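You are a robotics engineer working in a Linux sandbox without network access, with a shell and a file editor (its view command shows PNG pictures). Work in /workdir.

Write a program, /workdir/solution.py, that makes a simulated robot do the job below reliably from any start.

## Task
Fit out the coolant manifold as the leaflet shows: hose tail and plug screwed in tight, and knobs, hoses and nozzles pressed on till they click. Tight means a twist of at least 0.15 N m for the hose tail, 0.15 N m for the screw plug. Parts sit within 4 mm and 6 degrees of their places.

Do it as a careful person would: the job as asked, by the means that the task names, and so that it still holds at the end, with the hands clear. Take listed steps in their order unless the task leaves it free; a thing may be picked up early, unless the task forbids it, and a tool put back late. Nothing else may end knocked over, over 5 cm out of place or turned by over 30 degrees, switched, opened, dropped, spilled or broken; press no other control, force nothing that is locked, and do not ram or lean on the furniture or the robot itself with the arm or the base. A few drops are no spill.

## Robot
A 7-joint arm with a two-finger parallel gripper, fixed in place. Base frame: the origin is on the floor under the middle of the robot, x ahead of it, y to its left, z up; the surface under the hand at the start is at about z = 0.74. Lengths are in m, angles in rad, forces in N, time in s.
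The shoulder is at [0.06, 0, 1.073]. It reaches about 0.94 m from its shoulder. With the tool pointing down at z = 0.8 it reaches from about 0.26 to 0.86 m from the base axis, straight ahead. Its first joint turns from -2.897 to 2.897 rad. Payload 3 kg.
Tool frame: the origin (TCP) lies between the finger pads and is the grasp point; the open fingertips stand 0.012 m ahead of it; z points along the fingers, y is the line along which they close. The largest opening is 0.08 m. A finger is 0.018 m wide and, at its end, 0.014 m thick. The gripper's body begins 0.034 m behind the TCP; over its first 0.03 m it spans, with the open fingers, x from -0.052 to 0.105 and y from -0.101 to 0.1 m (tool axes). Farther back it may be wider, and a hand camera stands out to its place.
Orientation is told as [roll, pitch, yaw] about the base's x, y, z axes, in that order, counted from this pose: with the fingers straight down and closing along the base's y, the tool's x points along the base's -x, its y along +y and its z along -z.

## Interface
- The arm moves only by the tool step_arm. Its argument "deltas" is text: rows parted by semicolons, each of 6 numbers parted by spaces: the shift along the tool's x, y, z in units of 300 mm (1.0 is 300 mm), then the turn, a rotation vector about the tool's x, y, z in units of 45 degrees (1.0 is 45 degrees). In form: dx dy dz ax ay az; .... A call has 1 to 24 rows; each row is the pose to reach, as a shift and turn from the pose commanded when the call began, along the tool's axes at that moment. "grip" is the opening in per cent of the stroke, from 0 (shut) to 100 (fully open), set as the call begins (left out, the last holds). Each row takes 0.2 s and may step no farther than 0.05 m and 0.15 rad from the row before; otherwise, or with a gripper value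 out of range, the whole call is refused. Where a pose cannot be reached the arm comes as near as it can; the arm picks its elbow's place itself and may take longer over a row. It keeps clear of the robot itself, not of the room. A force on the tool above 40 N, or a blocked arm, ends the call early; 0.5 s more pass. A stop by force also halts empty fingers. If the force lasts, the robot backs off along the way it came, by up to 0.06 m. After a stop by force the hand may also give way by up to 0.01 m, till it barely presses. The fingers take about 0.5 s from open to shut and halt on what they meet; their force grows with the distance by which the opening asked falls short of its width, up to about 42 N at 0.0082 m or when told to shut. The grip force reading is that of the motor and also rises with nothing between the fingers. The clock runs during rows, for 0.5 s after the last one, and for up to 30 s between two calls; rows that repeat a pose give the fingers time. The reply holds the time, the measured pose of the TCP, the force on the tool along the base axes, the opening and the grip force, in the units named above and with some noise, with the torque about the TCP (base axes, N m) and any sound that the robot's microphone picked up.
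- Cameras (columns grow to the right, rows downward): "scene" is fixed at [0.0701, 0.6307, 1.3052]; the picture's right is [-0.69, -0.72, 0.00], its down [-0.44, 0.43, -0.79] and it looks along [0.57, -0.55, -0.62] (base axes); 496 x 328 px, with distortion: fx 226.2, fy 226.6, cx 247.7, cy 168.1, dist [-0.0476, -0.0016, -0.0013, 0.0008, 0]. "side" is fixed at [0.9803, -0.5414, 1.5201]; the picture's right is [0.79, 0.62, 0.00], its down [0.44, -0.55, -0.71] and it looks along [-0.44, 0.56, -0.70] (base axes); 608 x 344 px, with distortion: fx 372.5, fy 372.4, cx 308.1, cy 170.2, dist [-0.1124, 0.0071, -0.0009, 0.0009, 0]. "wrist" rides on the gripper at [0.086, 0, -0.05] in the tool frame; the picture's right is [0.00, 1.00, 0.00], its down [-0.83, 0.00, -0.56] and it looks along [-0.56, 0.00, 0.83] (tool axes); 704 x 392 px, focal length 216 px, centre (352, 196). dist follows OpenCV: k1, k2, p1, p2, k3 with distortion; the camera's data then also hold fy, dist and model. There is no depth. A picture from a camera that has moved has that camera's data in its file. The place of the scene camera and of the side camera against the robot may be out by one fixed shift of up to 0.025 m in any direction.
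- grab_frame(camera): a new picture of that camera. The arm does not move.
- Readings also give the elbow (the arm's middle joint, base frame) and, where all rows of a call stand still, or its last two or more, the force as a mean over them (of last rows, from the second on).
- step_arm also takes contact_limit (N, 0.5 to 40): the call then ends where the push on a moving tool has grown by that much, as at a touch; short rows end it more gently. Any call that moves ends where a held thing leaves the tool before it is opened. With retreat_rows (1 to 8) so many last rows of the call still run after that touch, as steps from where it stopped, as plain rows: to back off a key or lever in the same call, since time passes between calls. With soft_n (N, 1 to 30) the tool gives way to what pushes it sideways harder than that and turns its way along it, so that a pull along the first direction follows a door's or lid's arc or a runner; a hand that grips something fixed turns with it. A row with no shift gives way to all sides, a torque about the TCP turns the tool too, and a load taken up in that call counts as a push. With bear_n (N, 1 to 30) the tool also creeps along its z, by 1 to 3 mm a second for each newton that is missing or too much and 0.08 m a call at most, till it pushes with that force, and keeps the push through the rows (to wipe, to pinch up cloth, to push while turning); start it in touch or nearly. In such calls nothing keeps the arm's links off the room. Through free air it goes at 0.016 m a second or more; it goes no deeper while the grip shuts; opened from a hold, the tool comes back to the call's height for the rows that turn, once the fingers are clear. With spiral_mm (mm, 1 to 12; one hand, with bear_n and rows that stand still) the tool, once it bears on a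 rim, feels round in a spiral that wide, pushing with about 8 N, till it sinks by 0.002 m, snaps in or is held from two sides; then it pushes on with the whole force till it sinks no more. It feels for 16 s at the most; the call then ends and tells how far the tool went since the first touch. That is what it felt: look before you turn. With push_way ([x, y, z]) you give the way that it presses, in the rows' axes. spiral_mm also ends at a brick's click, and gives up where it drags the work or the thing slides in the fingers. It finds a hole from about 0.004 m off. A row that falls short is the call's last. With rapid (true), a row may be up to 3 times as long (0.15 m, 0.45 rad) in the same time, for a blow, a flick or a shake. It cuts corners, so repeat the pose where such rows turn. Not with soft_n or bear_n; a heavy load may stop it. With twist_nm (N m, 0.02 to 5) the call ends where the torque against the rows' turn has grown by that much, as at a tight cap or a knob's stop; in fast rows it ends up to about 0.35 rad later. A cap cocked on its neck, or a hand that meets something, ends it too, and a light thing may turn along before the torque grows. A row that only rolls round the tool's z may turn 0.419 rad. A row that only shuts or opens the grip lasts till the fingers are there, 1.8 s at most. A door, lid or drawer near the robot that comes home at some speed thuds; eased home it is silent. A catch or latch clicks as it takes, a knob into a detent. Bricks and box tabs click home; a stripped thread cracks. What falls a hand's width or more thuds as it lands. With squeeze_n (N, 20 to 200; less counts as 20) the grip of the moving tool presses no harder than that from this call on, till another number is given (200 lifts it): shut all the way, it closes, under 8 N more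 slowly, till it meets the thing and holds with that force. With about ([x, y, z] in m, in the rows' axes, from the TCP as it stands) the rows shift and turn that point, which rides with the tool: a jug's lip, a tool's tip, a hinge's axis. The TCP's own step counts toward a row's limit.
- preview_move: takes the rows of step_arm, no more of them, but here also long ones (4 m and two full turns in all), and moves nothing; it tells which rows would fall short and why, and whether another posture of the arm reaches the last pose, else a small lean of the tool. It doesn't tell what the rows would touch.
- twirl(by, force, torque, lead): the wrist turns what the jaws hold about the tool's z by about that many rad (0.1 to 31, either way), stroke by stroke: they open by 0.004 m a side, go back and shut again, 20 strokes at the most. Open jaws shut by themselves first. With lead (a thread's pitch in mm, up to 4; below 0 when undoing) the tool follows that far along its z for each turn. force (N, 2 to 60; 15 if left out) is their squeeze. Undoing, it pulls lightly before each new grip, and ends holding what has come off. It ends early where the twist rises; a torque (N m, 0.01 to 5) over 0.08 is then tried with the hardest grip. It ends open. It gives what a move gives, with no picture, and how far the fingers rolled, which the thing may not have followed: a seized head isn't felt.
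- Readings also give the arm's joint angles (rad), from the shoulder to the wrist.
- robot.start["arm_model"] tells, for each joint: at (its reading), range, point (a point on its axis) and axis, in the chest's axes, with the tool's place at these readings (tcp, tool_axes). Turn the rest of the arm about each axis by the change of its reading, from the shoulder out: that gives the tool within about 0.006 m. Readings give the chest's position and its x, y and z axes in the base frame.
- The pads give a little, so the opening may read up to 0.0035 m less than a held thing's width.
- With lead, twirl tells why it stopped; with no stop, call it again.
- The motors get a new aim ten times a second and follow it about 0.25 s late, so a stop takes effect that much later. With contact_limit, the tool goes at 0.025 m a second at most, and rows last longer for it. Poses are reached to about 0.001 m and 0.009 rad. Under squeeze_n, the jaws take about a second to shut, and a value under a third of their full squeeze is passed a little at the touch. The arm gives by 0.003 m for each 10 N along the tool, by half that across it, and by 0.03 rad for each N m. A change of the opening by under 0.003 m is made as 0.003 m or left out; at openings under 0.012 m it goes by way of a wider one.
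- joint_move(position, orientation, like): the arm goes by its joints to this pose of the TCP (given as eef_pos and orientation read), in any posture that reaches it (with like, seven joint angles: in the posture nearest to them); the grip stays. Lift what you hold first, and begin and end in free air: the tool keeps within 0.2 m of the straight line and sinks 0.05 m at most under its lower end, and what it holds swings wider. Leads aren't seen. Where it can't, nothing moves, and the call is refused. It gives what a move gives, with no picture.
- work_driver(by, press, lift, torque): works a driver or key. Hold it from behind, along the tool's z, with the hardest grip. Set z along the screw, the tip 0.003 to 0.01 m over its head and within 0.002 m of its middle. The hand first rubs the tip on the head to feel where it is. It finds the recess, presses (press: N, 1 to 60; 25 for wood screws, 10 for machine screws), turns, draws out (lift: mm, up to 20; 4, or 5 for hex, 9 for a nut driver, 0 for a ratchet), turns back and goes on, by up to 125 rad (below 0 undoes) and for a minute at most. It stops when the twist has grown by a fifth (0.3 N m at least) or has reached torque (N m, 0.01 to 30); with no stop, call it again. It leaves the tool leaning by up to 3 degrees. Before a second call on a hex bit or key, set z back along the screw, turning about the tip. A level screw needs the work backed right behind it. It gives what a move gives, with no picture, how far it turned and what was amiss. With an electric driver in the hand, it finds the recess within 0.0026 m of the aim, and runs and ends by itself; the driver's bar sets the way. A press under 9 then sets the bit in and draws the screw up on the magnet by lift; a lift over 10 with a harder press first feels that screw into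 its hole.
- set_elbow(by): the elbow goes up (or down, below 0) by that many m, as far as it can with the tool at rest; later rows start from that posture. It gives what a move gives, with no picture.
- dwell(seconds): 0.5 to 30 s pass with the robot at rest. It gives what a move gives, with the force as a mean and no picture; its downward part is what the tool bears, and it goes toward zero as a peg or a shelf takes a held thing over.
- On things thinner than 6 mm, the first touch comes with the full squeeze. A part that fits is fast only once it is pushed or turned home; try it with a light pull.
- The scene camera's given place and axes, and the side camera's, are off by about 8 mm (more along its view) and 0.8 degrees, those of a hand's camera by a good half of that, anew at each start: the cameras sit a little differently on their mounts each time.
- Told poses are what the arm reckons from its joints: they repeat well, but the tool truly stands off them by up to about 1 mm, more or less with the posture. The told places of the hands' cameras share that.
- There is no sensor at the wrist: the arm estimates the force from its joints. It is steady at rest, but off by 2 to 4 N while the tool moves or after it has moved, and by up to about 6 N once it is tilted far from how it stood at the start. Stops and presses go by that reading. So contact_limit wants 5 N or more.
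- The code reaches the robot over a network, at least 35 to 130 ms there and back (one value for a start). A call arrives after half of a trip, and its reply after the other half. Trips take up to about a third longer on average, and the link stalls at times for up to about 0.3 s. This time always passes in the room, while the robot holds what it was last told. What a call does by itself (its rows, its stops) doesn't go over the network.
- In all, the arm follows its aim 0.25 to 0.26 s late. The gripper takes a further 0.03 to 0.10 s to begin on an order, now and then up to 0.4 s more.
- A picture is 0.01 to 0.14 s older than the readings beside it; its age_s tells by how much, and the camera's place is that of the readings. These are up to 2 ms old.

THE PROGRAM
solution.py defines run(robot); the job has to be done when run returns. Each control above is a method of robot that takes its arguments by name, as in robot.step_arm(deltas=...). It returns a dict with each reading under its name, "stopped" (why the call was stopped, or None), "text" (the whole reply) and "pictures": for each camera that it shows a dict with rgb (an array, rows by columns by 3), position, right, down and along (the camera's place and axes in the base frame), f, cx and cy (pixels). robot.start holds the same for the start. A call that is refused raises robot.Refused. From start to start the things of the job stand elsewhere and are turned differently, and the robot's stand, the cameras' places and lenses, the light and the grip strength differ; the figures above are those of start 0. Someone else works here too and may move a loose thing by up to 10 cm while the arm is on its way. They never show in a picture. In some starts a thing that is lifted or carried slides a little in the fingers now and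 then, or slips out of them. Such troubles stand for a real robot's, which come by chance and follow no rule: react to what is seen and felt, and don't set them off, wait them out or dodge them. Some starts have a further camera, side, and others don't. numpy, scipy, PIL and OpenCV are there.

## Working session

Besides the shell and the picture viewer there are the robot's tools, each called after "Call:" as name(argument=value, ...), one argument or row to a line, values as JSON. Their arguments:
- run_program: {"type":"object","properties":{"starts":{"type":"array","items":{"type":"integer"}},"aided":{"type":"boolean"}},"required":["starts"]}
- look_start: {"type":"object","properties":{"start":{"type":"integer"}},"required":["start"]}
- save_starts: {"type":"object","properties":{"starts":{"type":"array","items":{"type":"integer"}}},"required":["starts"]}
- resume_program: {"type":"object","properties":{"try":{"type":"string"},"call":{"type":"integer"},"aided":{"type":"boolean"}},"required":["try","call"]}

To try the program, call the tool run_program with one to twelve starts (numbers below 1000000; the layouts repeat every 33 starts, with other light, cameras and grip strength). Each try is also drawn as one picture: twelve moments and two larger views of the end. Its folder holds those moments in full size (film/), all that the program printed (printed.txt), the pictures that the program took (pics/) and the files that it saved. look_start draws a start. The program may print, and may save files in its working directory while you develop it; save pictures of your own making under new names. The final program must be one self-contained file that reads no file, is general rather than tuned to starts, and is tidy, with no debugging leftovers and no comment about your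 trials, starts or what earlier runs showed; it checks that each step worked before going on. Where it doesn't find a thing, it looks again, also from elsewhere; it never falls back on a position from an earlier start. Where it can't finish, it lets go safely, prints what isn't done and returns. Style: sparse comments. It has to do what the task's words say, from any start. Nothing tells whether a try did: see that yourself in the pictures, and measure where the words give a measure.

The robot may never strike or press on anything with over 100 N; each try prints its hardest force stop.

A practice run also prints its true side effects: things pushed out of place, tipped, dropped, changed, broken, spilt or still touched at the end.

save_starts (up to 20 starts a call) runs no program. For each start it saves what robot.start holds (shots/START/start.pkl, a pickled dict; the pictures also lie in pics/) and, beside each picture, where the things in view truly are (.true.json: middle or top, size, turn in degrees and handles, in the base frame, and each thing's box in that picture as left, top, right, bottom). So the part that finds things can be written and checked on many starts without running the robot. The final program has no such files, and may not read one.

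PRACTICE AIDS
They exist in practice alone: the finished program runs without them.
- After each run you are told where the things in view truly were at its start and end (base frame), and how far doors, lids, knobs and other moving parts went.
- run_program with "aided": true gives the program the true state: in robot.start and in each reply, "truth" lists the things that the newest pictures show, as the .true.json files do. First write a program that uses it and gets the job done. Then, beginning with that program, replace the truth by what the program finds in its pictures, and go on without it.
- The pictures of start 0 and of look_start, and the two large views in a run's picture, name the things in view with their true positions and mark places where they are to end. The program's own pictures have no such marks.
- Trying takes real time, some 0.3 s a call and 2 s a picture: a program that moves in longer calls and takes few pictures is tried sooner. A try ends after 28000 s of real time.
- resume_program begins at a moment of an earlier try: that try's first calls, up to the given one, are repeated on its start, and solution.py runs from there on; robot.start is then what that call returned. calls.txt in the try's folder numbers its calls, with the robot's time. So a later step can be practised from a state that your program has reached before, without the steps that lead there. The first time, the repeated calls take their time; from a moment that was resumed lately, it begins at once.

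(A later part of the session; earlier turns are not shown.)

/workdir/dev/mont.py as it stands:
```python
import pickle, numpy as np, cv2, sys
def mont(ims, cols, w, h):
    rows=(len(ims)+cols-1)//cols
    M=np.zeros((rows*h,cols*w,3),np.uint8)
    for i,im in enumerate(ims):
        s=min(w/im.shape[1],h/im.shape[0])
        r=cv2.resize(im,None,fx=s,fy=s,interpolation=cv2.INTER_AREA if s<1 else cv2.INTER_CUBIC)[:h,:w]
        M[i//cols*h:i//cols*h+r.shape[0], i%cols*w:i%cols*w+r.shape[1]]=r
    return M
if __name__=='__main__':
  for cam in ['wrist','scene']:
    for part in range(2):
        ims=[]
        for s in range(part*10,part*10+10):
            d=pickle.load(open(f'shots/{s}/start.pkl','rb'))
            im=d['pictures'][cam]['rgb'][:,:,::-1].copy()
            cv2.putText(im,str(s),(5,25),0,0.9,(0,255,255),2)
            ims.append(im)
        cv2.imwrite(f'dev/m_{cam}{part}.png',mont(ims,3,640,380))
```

View /workdir/dev/m_wrist0.png

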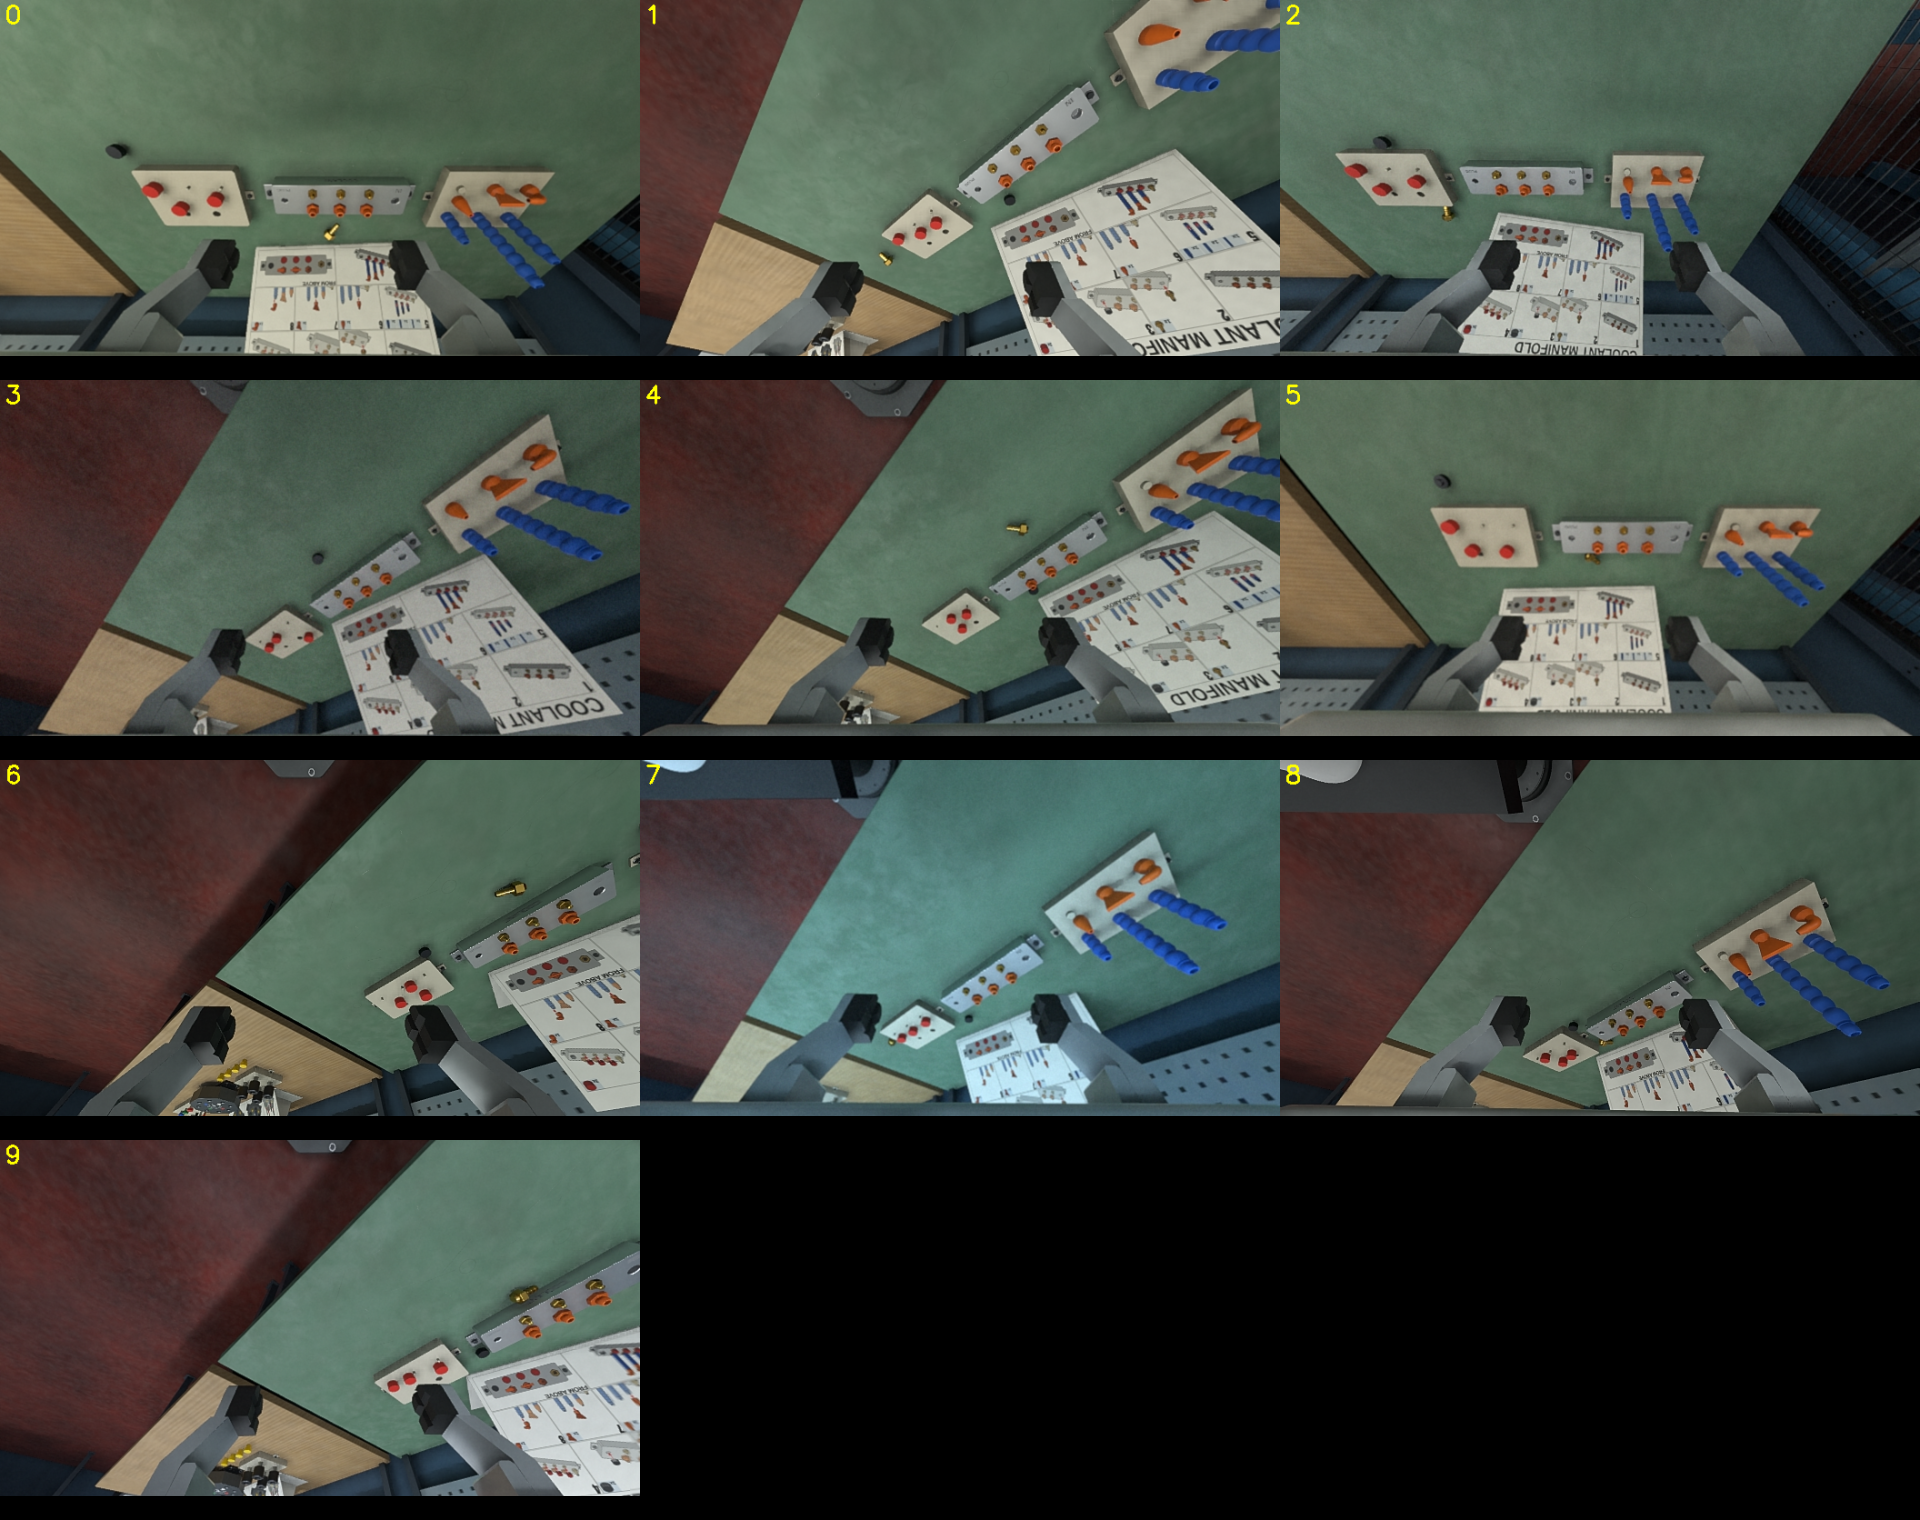

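View /workdir/dev/m_wrist1.png

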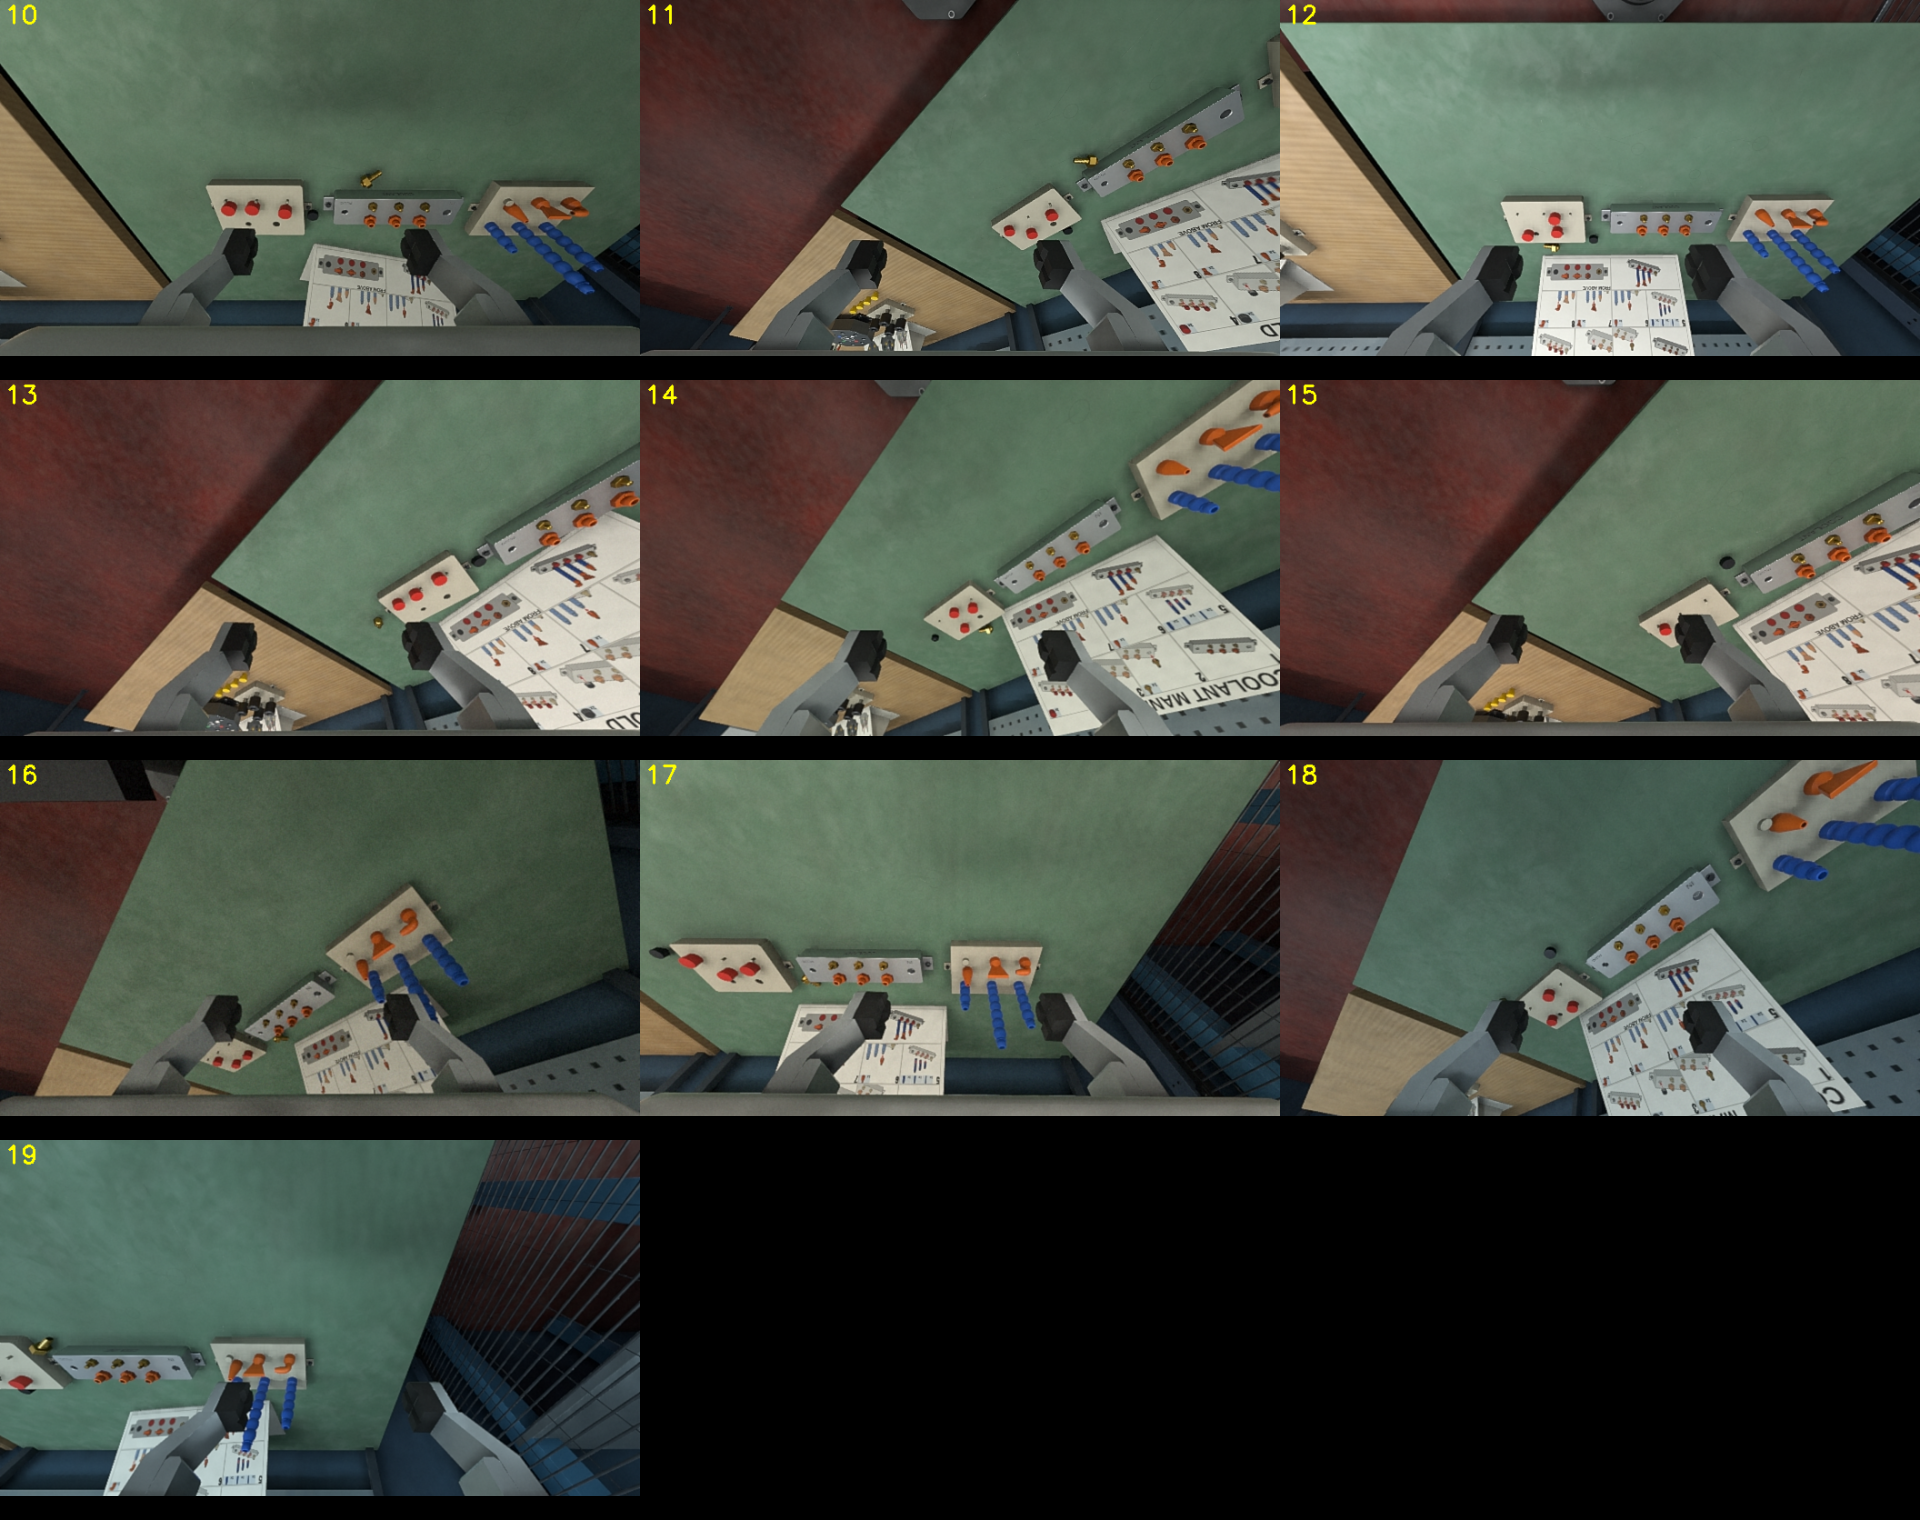

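```bash
cd /workdir; cat > dev/lib0.py <<'E'
import numpy as np, pickle, cv2
from scipy.spatial.transform import Rotation as Rot
R0 = np.diag([-1., 1., -1.])
def rpy(r, p, y): return Rot.from_euler('xyz', [r, p, y]).as_matrix() @ R0
class Arm:
    def __init__(s, robot):
        s.r = robot; s.take(robot.start); s.p, s.R = s.mp.copy(), s.mR.copy(); s.log=[]
    def take(s, o):
        s.o = o; s.mp = np.array(o['eef_pos']); s.mR = rpy(*o['orientation']); return o
    def go(s, p, R=None, step=0.04, astep=0.12, hold=0, **kw):
        p = np.array(p, float); R = s.R if R is None else R
        while True:
            d = s.R.T @ (p - s.p); w = Rot.from_matrix(s.R.T @ R).as_rotvec()
            n = max(1, int(np.ceil(max(np.linalg.norm(d) / step, np.linalg.norm(w) / astep))))
            m = min(n, 24 - hold)
            rows = [np.r_[d * i / n / .3, w * i / n / (np.pi / 4)] for i in range(1, m + 1)]
            rows += [rows[-1]] * hold
            o = s.take(s.r.step_arm(deltas='; '.join(' '.join('%.6f' % v for v in r) for r in rows), **kw))
            if o['stopped']:
                print('STOP', o['stopped']); s.p, s.R = s.mp.copy(), s.mR.copy(); return o
            s.p = s.p + s.R @ d * m / n; s.R = s.R @ Rot.from_rotvec(w * m / n).as_matrix()
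            if m == n: return o
    def shot(s, name, cam='wrist'):
        o = s.r.grab_frame(camera=cam)
        pickle.dump({'pic': o['pictures'][cam], 'p': s.mp, 'R': s.mR, 'truth': o.get('truth')}, open(name + '.pkl', 'wb'))
        cv2.imwrite(name + '.png', o['pictures'][cam]['rgb'][:, :, ::-1])
        return o
E
cat dev/lib0.py > solution.py; cat >> solution.py <<'E'
def run(robot):
    a = Arm(robot)
    print(robot.start.get('truth'))
    o=a.go([0.62, 0, 1.0], rpy(0, 0, 0)); print(o.keys(), list(o['pictures'])); print(o['text'])
    o=a.shot('v0'); print(o.keys()); print(o['text'])
    for i,(y,z,x) in enumerate([(0.0,1.02,0.70),(-0.1,1.04,0.77),(0.1,1.04,0.77),(0.1,0.93,0.76),(-0.1,0.93,0.76),(-0.1,0.88,0.74),(0.1,0.88,0.74)]):
        o=a.go([x, y, z], rpy(0, -0.55, 0)); print(o['eef_pos'], o['orientation'], a.p, o['joint angles'])
        a.shot('leaf%d' % i)
    a.go([0.66,0,0.95], rpy(0,0,0))
    for i,(p,r) in enumerate([([0.66,0,0.86],(0,0,0)),([0.66,0.09,0.84],(0,0,0)),([0.66,-0.09,0.84],(0,0,0)),([0.66,-0.3,0.84],(0,0,0)),([0.56,-0.414,0.80],(0,0,0)),([0.56,-0.414,0.79],(0,-0.5,0)),([0.56,-0.2,0.9],(0,0,0)),([0.56,0.3,0.86],(0,0,0)),([0.58,0.3,0.88],(0,-0.5,0)),([0.58,0.0,0.88],(0,-0.5,0)),([0.58,0.0,0.82],(0,-0.5,0)),([0.6,0.0,0.9],(0,0,0)),([0.75,-0.011,0.83],(0,0,0))]):
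        o=a.go(p, rpy(*r)); print(o['eef_pos'], o['orientation'], a.p, o['ft_force'])
        a.shot('near%d' % i)
    a.go([0.6,0,0.95])
E
```

```text
(no output)
```

Call:
run_program(
  starts=[0],
  aided=true,
)

```text
start 0: the program ran to its end; ended at 44 s after 44 calls; force stops 0; side effects: none; picture: runs/003_start0/film.png
truly, at the start (base frame, m): hose tail middle [0.774, -0.011, 0.751], turned -126.0 degrees; screw plug middle [0.559, -0.414, 0.749], turned 88.0 degrees; tap knob middle [0.655, -0.25, 0.773], turned -91.0 degrees; tap knob middle [0.681, -0.331, 0.773], turned -89.0 degrees; tap knob middle [0.631, -0.365, 0.773], turned -90.0 degrees; short hose middle [0.705, 0.235, 0.8], turned -90.0 degrees; medium hose middle [0.705, 0.365, 0.82], turned -90.0 degrees; long hose middle [0.705, 0.3, 0.84], turned -90.0 degrees; round nozzle middle [0.66, 0.242, 0.787], turned -101.0 degrees; flat nozzle middle [0.631, 0.3, 0.789], turned -90.0 degrees; bent nozzle middle [0.631, 0.358, 0.786], turned -90.0 degrees
truly, at the end (base frame, m): hose tail middle [0.774, -0.011, 0.751], turned -126.0 degrees; screw plug middle [0.559, -0.414, 0.749], turned 88.0 degrees; tap knob middle [0.655, -0.25, 0.773], turned -91.0 degrees; tap knob middle [0.681, -0.331, 0.773], turned -89.0 degrees; tap knob middle [0.631, -0.365, 0.773], turned -90.0 degrees; short hose middle [0.705, 0.235, 0.8], turned -90.0 degrees; medium hose middle [0.705, 0.365, 0.82], turned -90.0 degrees; long hose middle [0.705, 0.3, 0.84], turned -90.0 degrees; round nozzle middle [0.66, 0.242, 0.787], turned -101.0 degrees; flat nozzle middle [0.631, 0.3, 0.789], turned -90.0 degrees; bent nozzle middle [0.631, 0.358, 0.786], turned -90.0 degrees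; leaflet middle [0.932, 0.003, 0.873], turned -86.0 degrees
01, 0.002]
ft_force: [-1.4, -1.3, -0.5]
ft_torque: [0.2, -0.26, 0.14]
finger_gap: 0.08
grip_force: 0.0
joint angles: [-0.023, 0.113, 0.023, 2.119, -0.003, 0.908, 0.0]
elbow: [0.178, -0.0011, 1.3778]
joints allow a turn about the tool's z of: [2.094, -3.665]
chest position: [-0.0001, -0.0001, 1.073]
chest axes: [[1.0, 0.0, 0.0], [0.0, 1.0, 0.0], [0.0, 0.0, 1.0]]
dict_keys(['stopped', 'text', 'taken', 'truth', 'pictures'])
taken
[0.6993, 0.0001, 1.0205] [0.003, -0.552, 0.0] [ 7.00000000e-01 -3.24783828e-20  1.02000000e+00] [-0.024, 0.159, 0.024, 2.224, -0.002, 0.208, 0.0]
[0.7702, -0.0992, 1.041] [0.003, -0.552, -0.002] [ 0.77 -0.1   1.04] [-0.201, 0.335, 0.066, 1.901, 0.155, 0.365, -0.272]
[0.7698, 0.0994, 1.0406] [0.0, -0.551, -0.002] [0.77 0.1  1.04] [0.197, 0.335, -0.063, 1.902, -0.155, 0.363, 0.276]
[0.7605, 0.0993, 0.9306] [0.0, -0.553, -0.002] [0.76 0.1  0.93] [0.234, 0.496, -0.113, 1.976, -0.201, 0.127, 0.344]
[0.7602, -0.1004, 0.9309] [0.002, -0.551, 0.0] [ 0.76 -0.1   0.93] [-0.382, 0.506, 0.241, 1.981, -0.065, 0.126, -0.143]
[0.7399, -0.1, 0.8807] [-0.002, -0.553, -0.002] [ 0.74 -0.1   0.88] [-0.367, 0.565, 0.211, 2.047, -0.077, -0.003, -0.141]
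[0.74, 0.0982, 0.8797] [0.0, -0.551, -0.002] [0.74 0.1  0.88] [0.335, 0.564, -0.195, 2.047, -0.021, -0.003, 0.222]
[0.6606, -0.0001, 0.86] [0.002, -0.002, -0.003] [6.60000000e-01 3.95926658e-23 8.60000000e-01] [-0.8, -0.7, -1.0]
[0.6599, 0.0895, 0.8402] [0.0, -0.002, -0.005] [0.66 0.09 0.84] [-1.0, -1.6, -0.9]
[0.6601, -0.0899, 0.8401] [0.004, 0.0, 0.0] [ 0.66 -0.09  0.84] [-0.8, -0.4, 0.9]
[0.6597, -0.3008, 0.8402] [0.004, 0.0, -0.002] [ 0.66 -0.3   0.84] [-2.2, -1.2, 1.2]
[0.5598, -0.4139, 0.8002] [0.002, -0.001, 0.0] [ 0.56  -0.414  0.8  ] [-1.6, -0.4, 0.0]
[0.56, -0.4145, 0.7906] [-0.003, -0.496, 0.004] [ 0.56  -0.414  0.79 ] [0.2, -2.1, -0.9]
[0.5598, -0.2001, 0.901] [-0.004, -0.003, -0.004] [ 0.56 -0.2   0.9 ] [-1.1, -1.4, -1.2]
[0.5605, 0.3007, 0.8608] [-0.004, -0.002, -0.005] [0.56 0.3  0.86] [-0.8, -0.4, 0.1]
[0.5803, 0.3001, 0.8805] [0.002, -0.497, 0.0] [0.58 0.3  0.88] [0.0, -1.9, 0.2]
[0.5801, -0.0006, 0.88] [0.0, -0.501, 0.002] [5.80000000e-01 2.22044605e-16 8.80000000e-01] [-0.2, -2.2, -0.8]
[0.5803, -0.0004, 0.8204] [0.002, -0.499, 0.0] [5.80000000e-01 2.63951107e-23 8.20000000e-01] [0.8, -0.4, 0.1]
[0.5998, -0.0005, 0.9009] [0.0, 0.0, 0.003] [ 6.0000000e-01 -8.1525896e-21  9.0000000e-01] [-0.4, -1.3, 0.0]
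[0.7499, -0.0111, 0.8305] [0.0, 0.001, 0.003] [ 0.75  -0.011  0.83 ] [-1.3, -1.4, 1.6]
```

```bash
cd /workdir; ls runs/003_start0 runs/003_start0/* | head -120; head -c 3000 runs/003_start0/printed.txt; cat runs/003_start0/calls.txt | head
```

```text
runs/003_start0/calls.txt
runs/003_start0/film.png
runs/003_start0/leaf0.pkl
runs/003_start0/leaf0.png
runs/003_start0/leaf1.pkl
runs/003_start0/leaf1.png
runs/003_start0/leaf2.pkl
runs/003_start0/leaf2.png
runs/003_start0/leaf3.pkl
runs/003_start0/leaf3.png
runs/003_start0/leaf4.pkl
runs/003_start0/leaf4.png
runs/003_start0/leaf5.pkl
runs/003_start0/leaf5.png
runs/003_start0/leaf6.pkl
runs/003_start0/leaf6.png
runs/003_start0/near0.pkl
runs/003_start0/near0.png
runs/003_start0/near1.pkl
runs/003_start0/near1.png
runs/003_start0/near10.pkl
runs/003_start0/near10.png
runs/003_start0/near11.pkl
runs/003_start0/near11.png
runs/003_start0/near12.pkl
runs/003_start0/near12.png
runs/003_start0/near2.pkl
runs/003_start0/near2.png
runs/003_start0/near3.pkl
runs/003_start0/near3.png
runs/003_start0/near4.pkl
runs/003_start0/near4.png
runs/003_start0/near5.pkl
runs/003_start0/near5.png
runs/003_start0/near6.pkl
runs/003_start0/near6.png
runs/003_start0/near7.pkl
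runs/003_start0/near7.png
runs/003_start0/near8.pkl
runs/003_start0/near8.png
runs/003_start0/near9.pkl
runs/003_start0/near9.png
runs/003_start0/printed.txt
runs/003_start0/solution.py
runs/003_start0/v0.pkl
runs/003_start0/v0.png

runs/003_start0:
calls.txt
film
film.png
leaf0.pkl
leaf0.png
leaf1.pkl
leaf1.png
leaf2.pkl
leaf2.png
leaf3.pkl
leaf3.png
leaf4.pkl
leaf4.png
leaf5.pkl
leaf5.png
leaf6.pkl
leaf6.png
near0.pkl
near0.png
near1.pkl
near1.png
near10.pkl
near10.png
near11.pkl
near11.png
near12.pkl
near12.png
near2.pkl
near2.png
near3.pkl
near3.png
near4.pkl
near4.png
near5.pkl
near5.png
near6.pkl
near6.png
near7.pkl
near7.png
near8.pkl
near8.png
near9.pkl
near9.png
pics
printed.txt
solution.py
v0.pkl
v0.png

runs/003_start0/film:
00_0s.png
01_6s.png
02_6s.png
03_12s.png
04_18s.png
05_24s.png
06_24s.png
07_30s.png
08_35s.png
09_41s.png
10_41s.png
11_44s.png

runs/003_start0/pics:
000_scene.json
000_scene.png
000_side.json
000_side.png
000_wrist.json
000_wrist.png
002_wrist.json
002_wrist.png
[{'name': 'hose tail', 'centre': [0.774, -0.011, 0.751], 'size': [0.029, 0.025, 0.046], 'yaw': -126.0, 'tilt': 102, 'foot_top_z': [0.734, 0.768]}, {'name': 'screw plug', 'centre': [0.559, -0.414, 0.749], 'size': [0.026, 0.026, 0.018], 'yaw': 88.0, 'tilt': 0, 'foot_top_z': [0.74, 0.758]}, {'name': 'tap knob', 'centre': [0.655, -0.25, 0.773], 'size': [0.03, 0.03, 0.018], 'yaw': -91.0, 'tilt': 0, 'foot_top_z': [0.764, 0.782]}, {'name': 'tap knob', 'centre': [0.681, -0.331, 0.773], 'size': [0.03, 0.03, 0.018], 'yaw': -89.0, 'tilt': 0, 'foot_top_z': [0.764, 0.782]}, {'name': 'tap knob', 'centre': [0.631, -0.365, 0.773], 'size': [0.03, 0.03, 0.018], 'yaw': -90.0, 'tilt': 0, 'foot_top_z': [0.764, 0.782]}, {'name': 'short hose', 'centre': [0.705, 0.235, 0.8], 'size': [0.024, 0.024, 0.072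], 'yaw': -90.0, 'tilt': 0, 'foot_top_z': [0.764, 0.836]}, {'name': 'medium hose', 'centre': [0.705, 0.365, 0.82], 'size': [0.024, 0.024, 0.112], 'yaw': -90.0, 'tilt': 0, 'foot_top_z': [0.764, 0.876]}, {'name': 'long hose', 'centre': [0.705, 0.3, 0.84], 'size': [0.024, 0.024, 0.152], 'yaw': -90.0, 'tilt': 0, 'foot_top_z': [0.764, 0.916]}, {'name': 'round nozzle', 'centre': [0.66, 0.242, 0.787], 'size': [0.024, 0.024, 0.045], 'yaw': -101.0, 'tilt': 0, 'foot_top_z': [0.764, 0.809]}, {'name': 'flat nozzle', 'centre': [0.631, 0.3, 0.789], 'size': [0.044, 0.024, 0.05], 'yaw': -90.0, 'tilt': 0, 'foot_top_z': [0.764, 0.814]}, {'name': 'bent nozzle', 'centre': [0.631, 0.358, 0.786], 'size': [0.038, 0.024, 0.044], 'yaw': -90.0, 'tilt': 0, 'foot_top_z': [0.764, 0.808]}]
dict_keys(['stopped', 'text', 'time_s', 'eef_pos', 'orientation', 'ft_force', 'ft_torque', 'finger_gap', 'grip_force', 'joint angles', 'elbow', "joints allow a turn about the tool's z of", 'chest position', 'chest axes', 'truth', 'pictures']) []
time_s: 2.1
eef_pos: [0.6198, -0.0004, 1.0]
orientation: [0.0, -0.001, 0.002]
ft_force: [-1.4, -1.3, -0.5]
ft_torque: [0.2, -0.26, 0.14]
finger_gap: 0.08
grip_force: 0.0
joint angles: [-0.023, 0.113, 0.023, 2.119, -0.003, 0.908, 0.0]
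elbow: [0.178, -0.0011, 1.3778]
joints allow a turn about the tool's z of: [2.094, -3.665]
chest position: [-0.0001, -0.0001, 1.073]
chest axes: [[1.0, 0.0, 0.0], [0.0, 1.0, 0.0], [0.0, 0.0, 1.0]]
dict_keys(['stopped', 'text', 'taken', 'truth', 'pictures'])
taken
[0.6993, 0.0001, 1.0205] [0.003, -0.552, 0.0] [ 7.00000000e-01 -3.24783828e-20  1.02000000e+00] [-0.024, 0.159, 0.024, 2.224, -0.002, 0.208, 0.0]
[0.7702, -0.0992, 1.041] [0.003, -0.552, -0.002] [ 0.77 -0.1   1.04] [-0.201, 0.335, 0.066, 1.901, 0.155, 0.365, -0.272]
[0.7698, 0.0994, 1.0406] [0.0, -0.551, -0.002] [0.77 0.1  1.04] [0.197, 0.335, -0.063, 1.902, -0.155, 0.363, 0.276]
[0.7605, 0.0993, 0.9306] [0.0, -0.553, -0.002] [0.76 0.1  0.93] [0.234, 0.496, -0.113, 1.976, -0.201, 0.127, 0.344]
[0.7602, -0.1004, 0.9309] [0.002, -0.551, 0.0] [ 0.76 -0.1   0.93] [-0.382, 0.506, 0.241, 1.981, -0.065, 0.126, -0.143]
[0.7399, -0.1, 0.8807] [-0.002, -0.553, -0.002] [ 0.74 -0.1   0.88] [-0.367,1 2.1 s step_arm
2 2.2 s grab_frame
3 3.9 s step_arm
4 4.0 s grab_frame
5 6.2 s step_arm
6 6.2 s grab_frame
7 8.7 s step_arm
8 8.8 s grab_frame
9 10.0 s step_arm
10 10.1 s grab_frame
```

```bash
cd /workdir; cat > dev/mm.py <<'E'
import sys, cv2, numpy as np
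sys.path.insert(0,'/workdir/dev')
from mont import mont
# usage: mm.py out cols scale rot files...
out, cols, sc, rot = sys.argv[1], int(sys.argv[2]), float(sys.argv[3]), int(sys.argv[4])
ims=[]
for f in sys.argv[5:]:
    im=cv2.imread(f)
    if rot: im=im[::-1,::-1].copy()
    cv2.putText(im,f.split('/')[-1][:-4],(5,15),0,0.5,(0,255,255),1)
    ims.append(im)
cv2.imwrite(out,mont(ims,cols,int(ims[0].shape[1]*sc),int(ims[0].shape[0]*sc)))
E
cd runs/003_start0; python3 ../../dev/mm.py ../../dev/a.png 2 1.4 1 leaf0.png leaf1.png leaf2.png leaf3.png leaf4.png leaf6.png
```

```text
(no output)
```

View /workdir/dev/a.png

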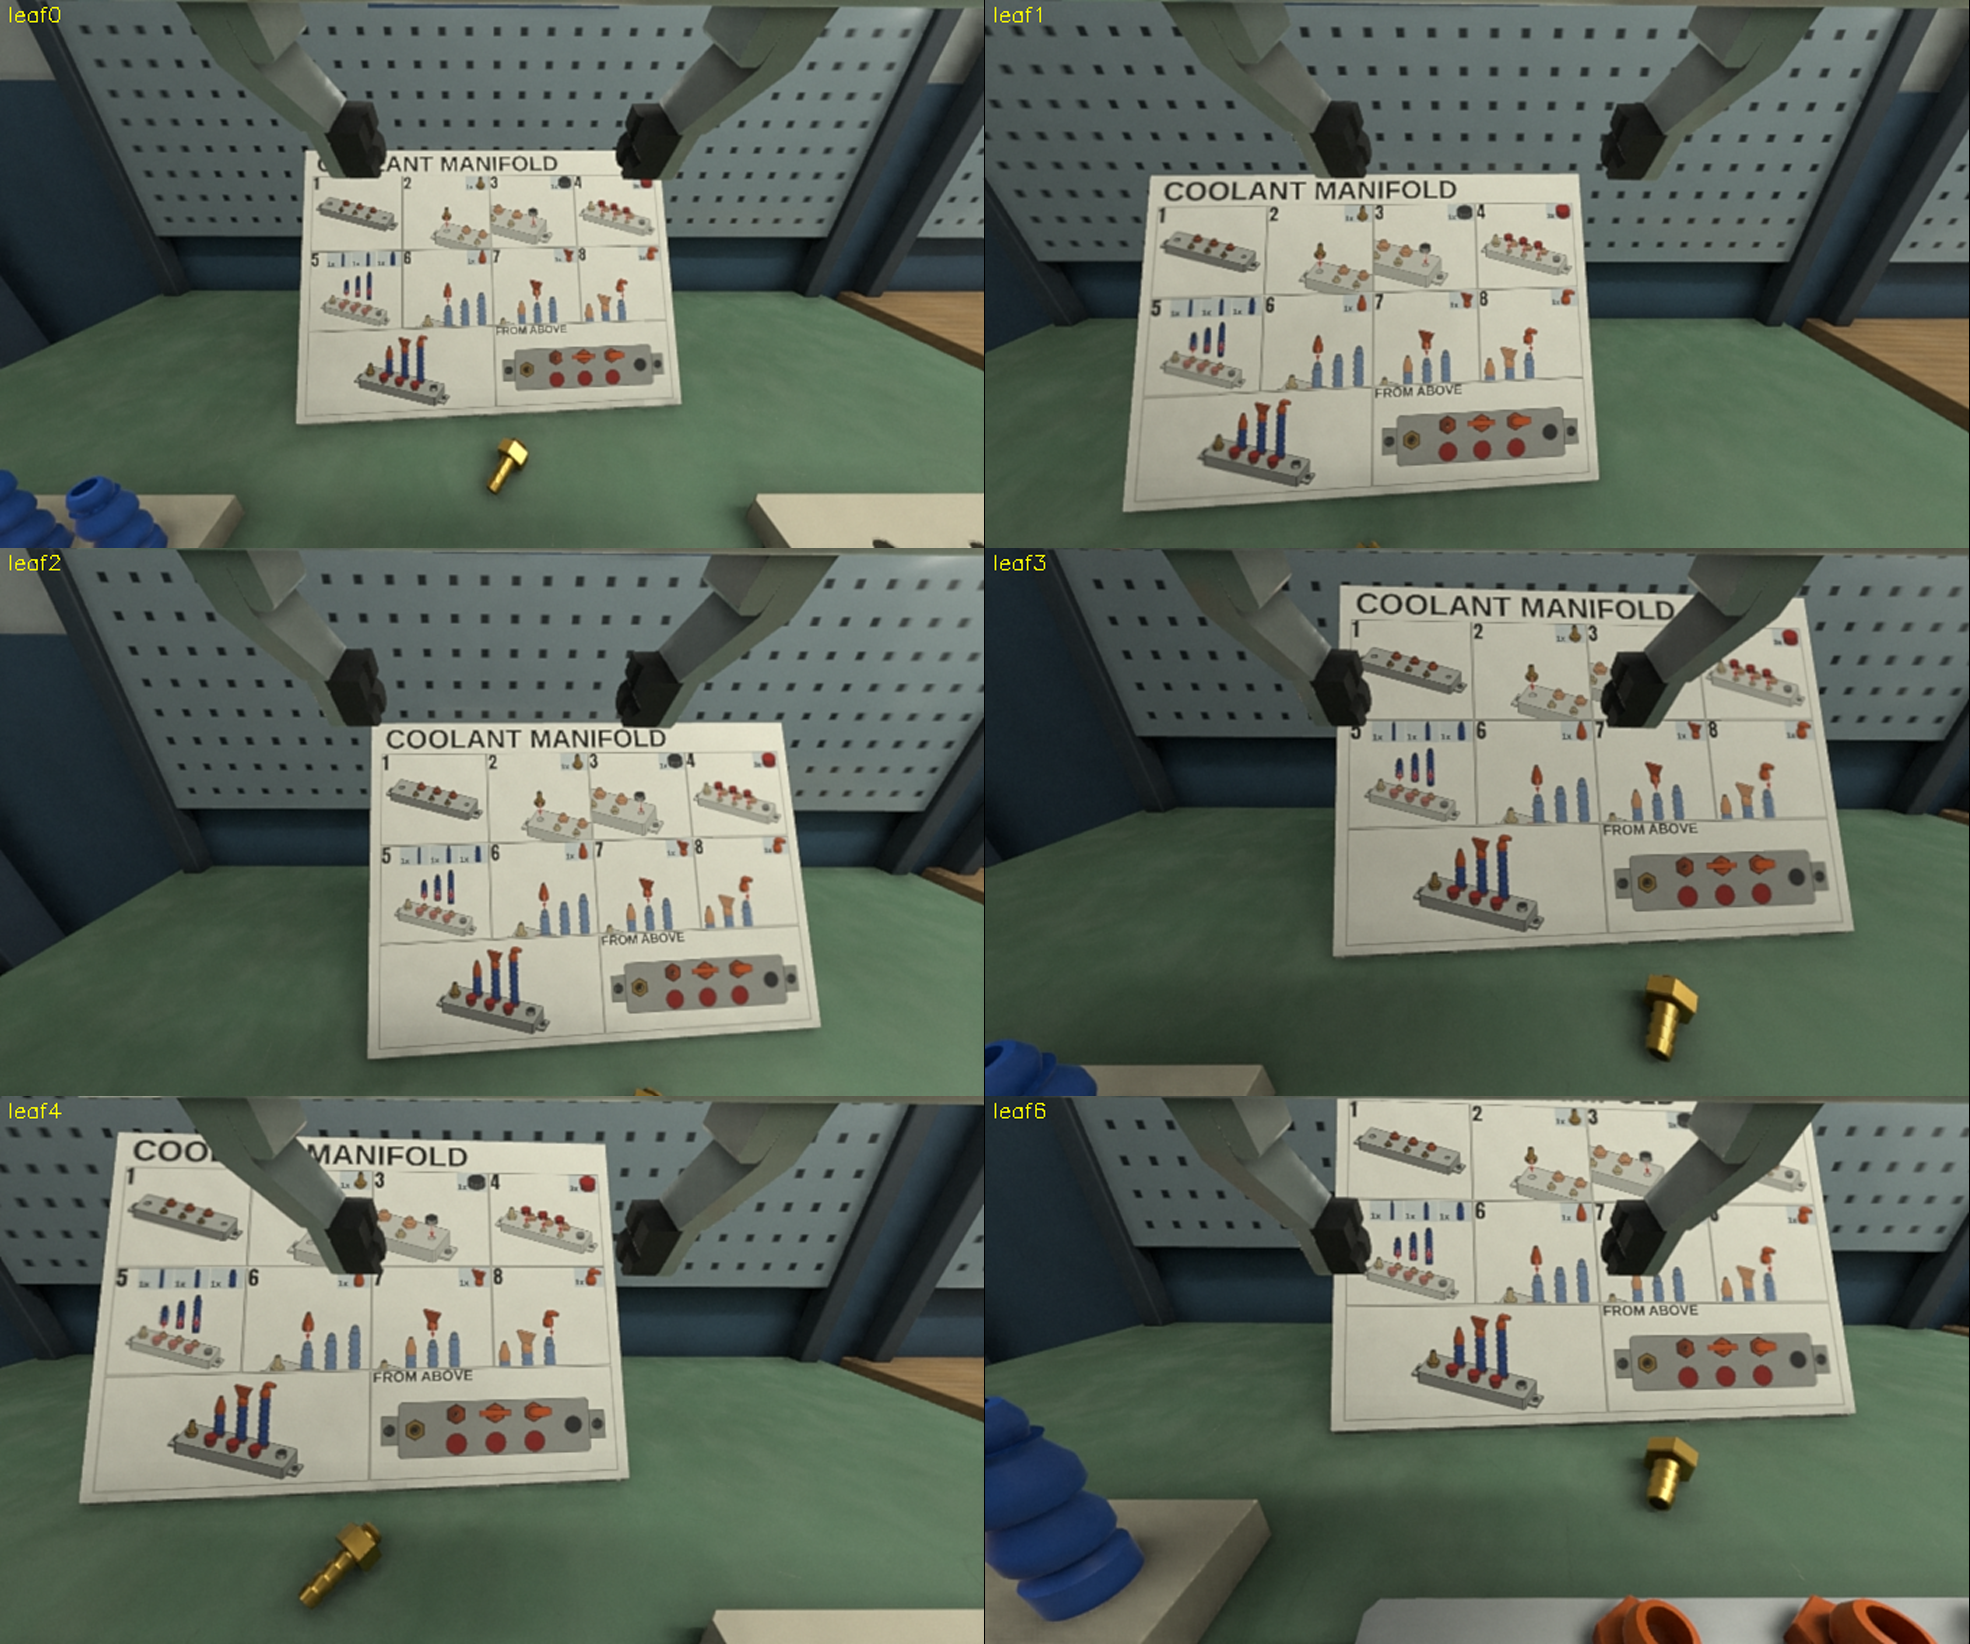

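```bash
cd /workdir/runs/003_start0; python3 ../../dev/mm.py ../../dev/a.png 2 1.4 1 v0.png near0.png near1.png near2.png near3.png near4.png; python3 ../../dev/mm.py ../../dev/b.png 2 1.4 1 near5.png near7.png near8.png near9.png near10.png near12.png
```

```text
(no output)
```

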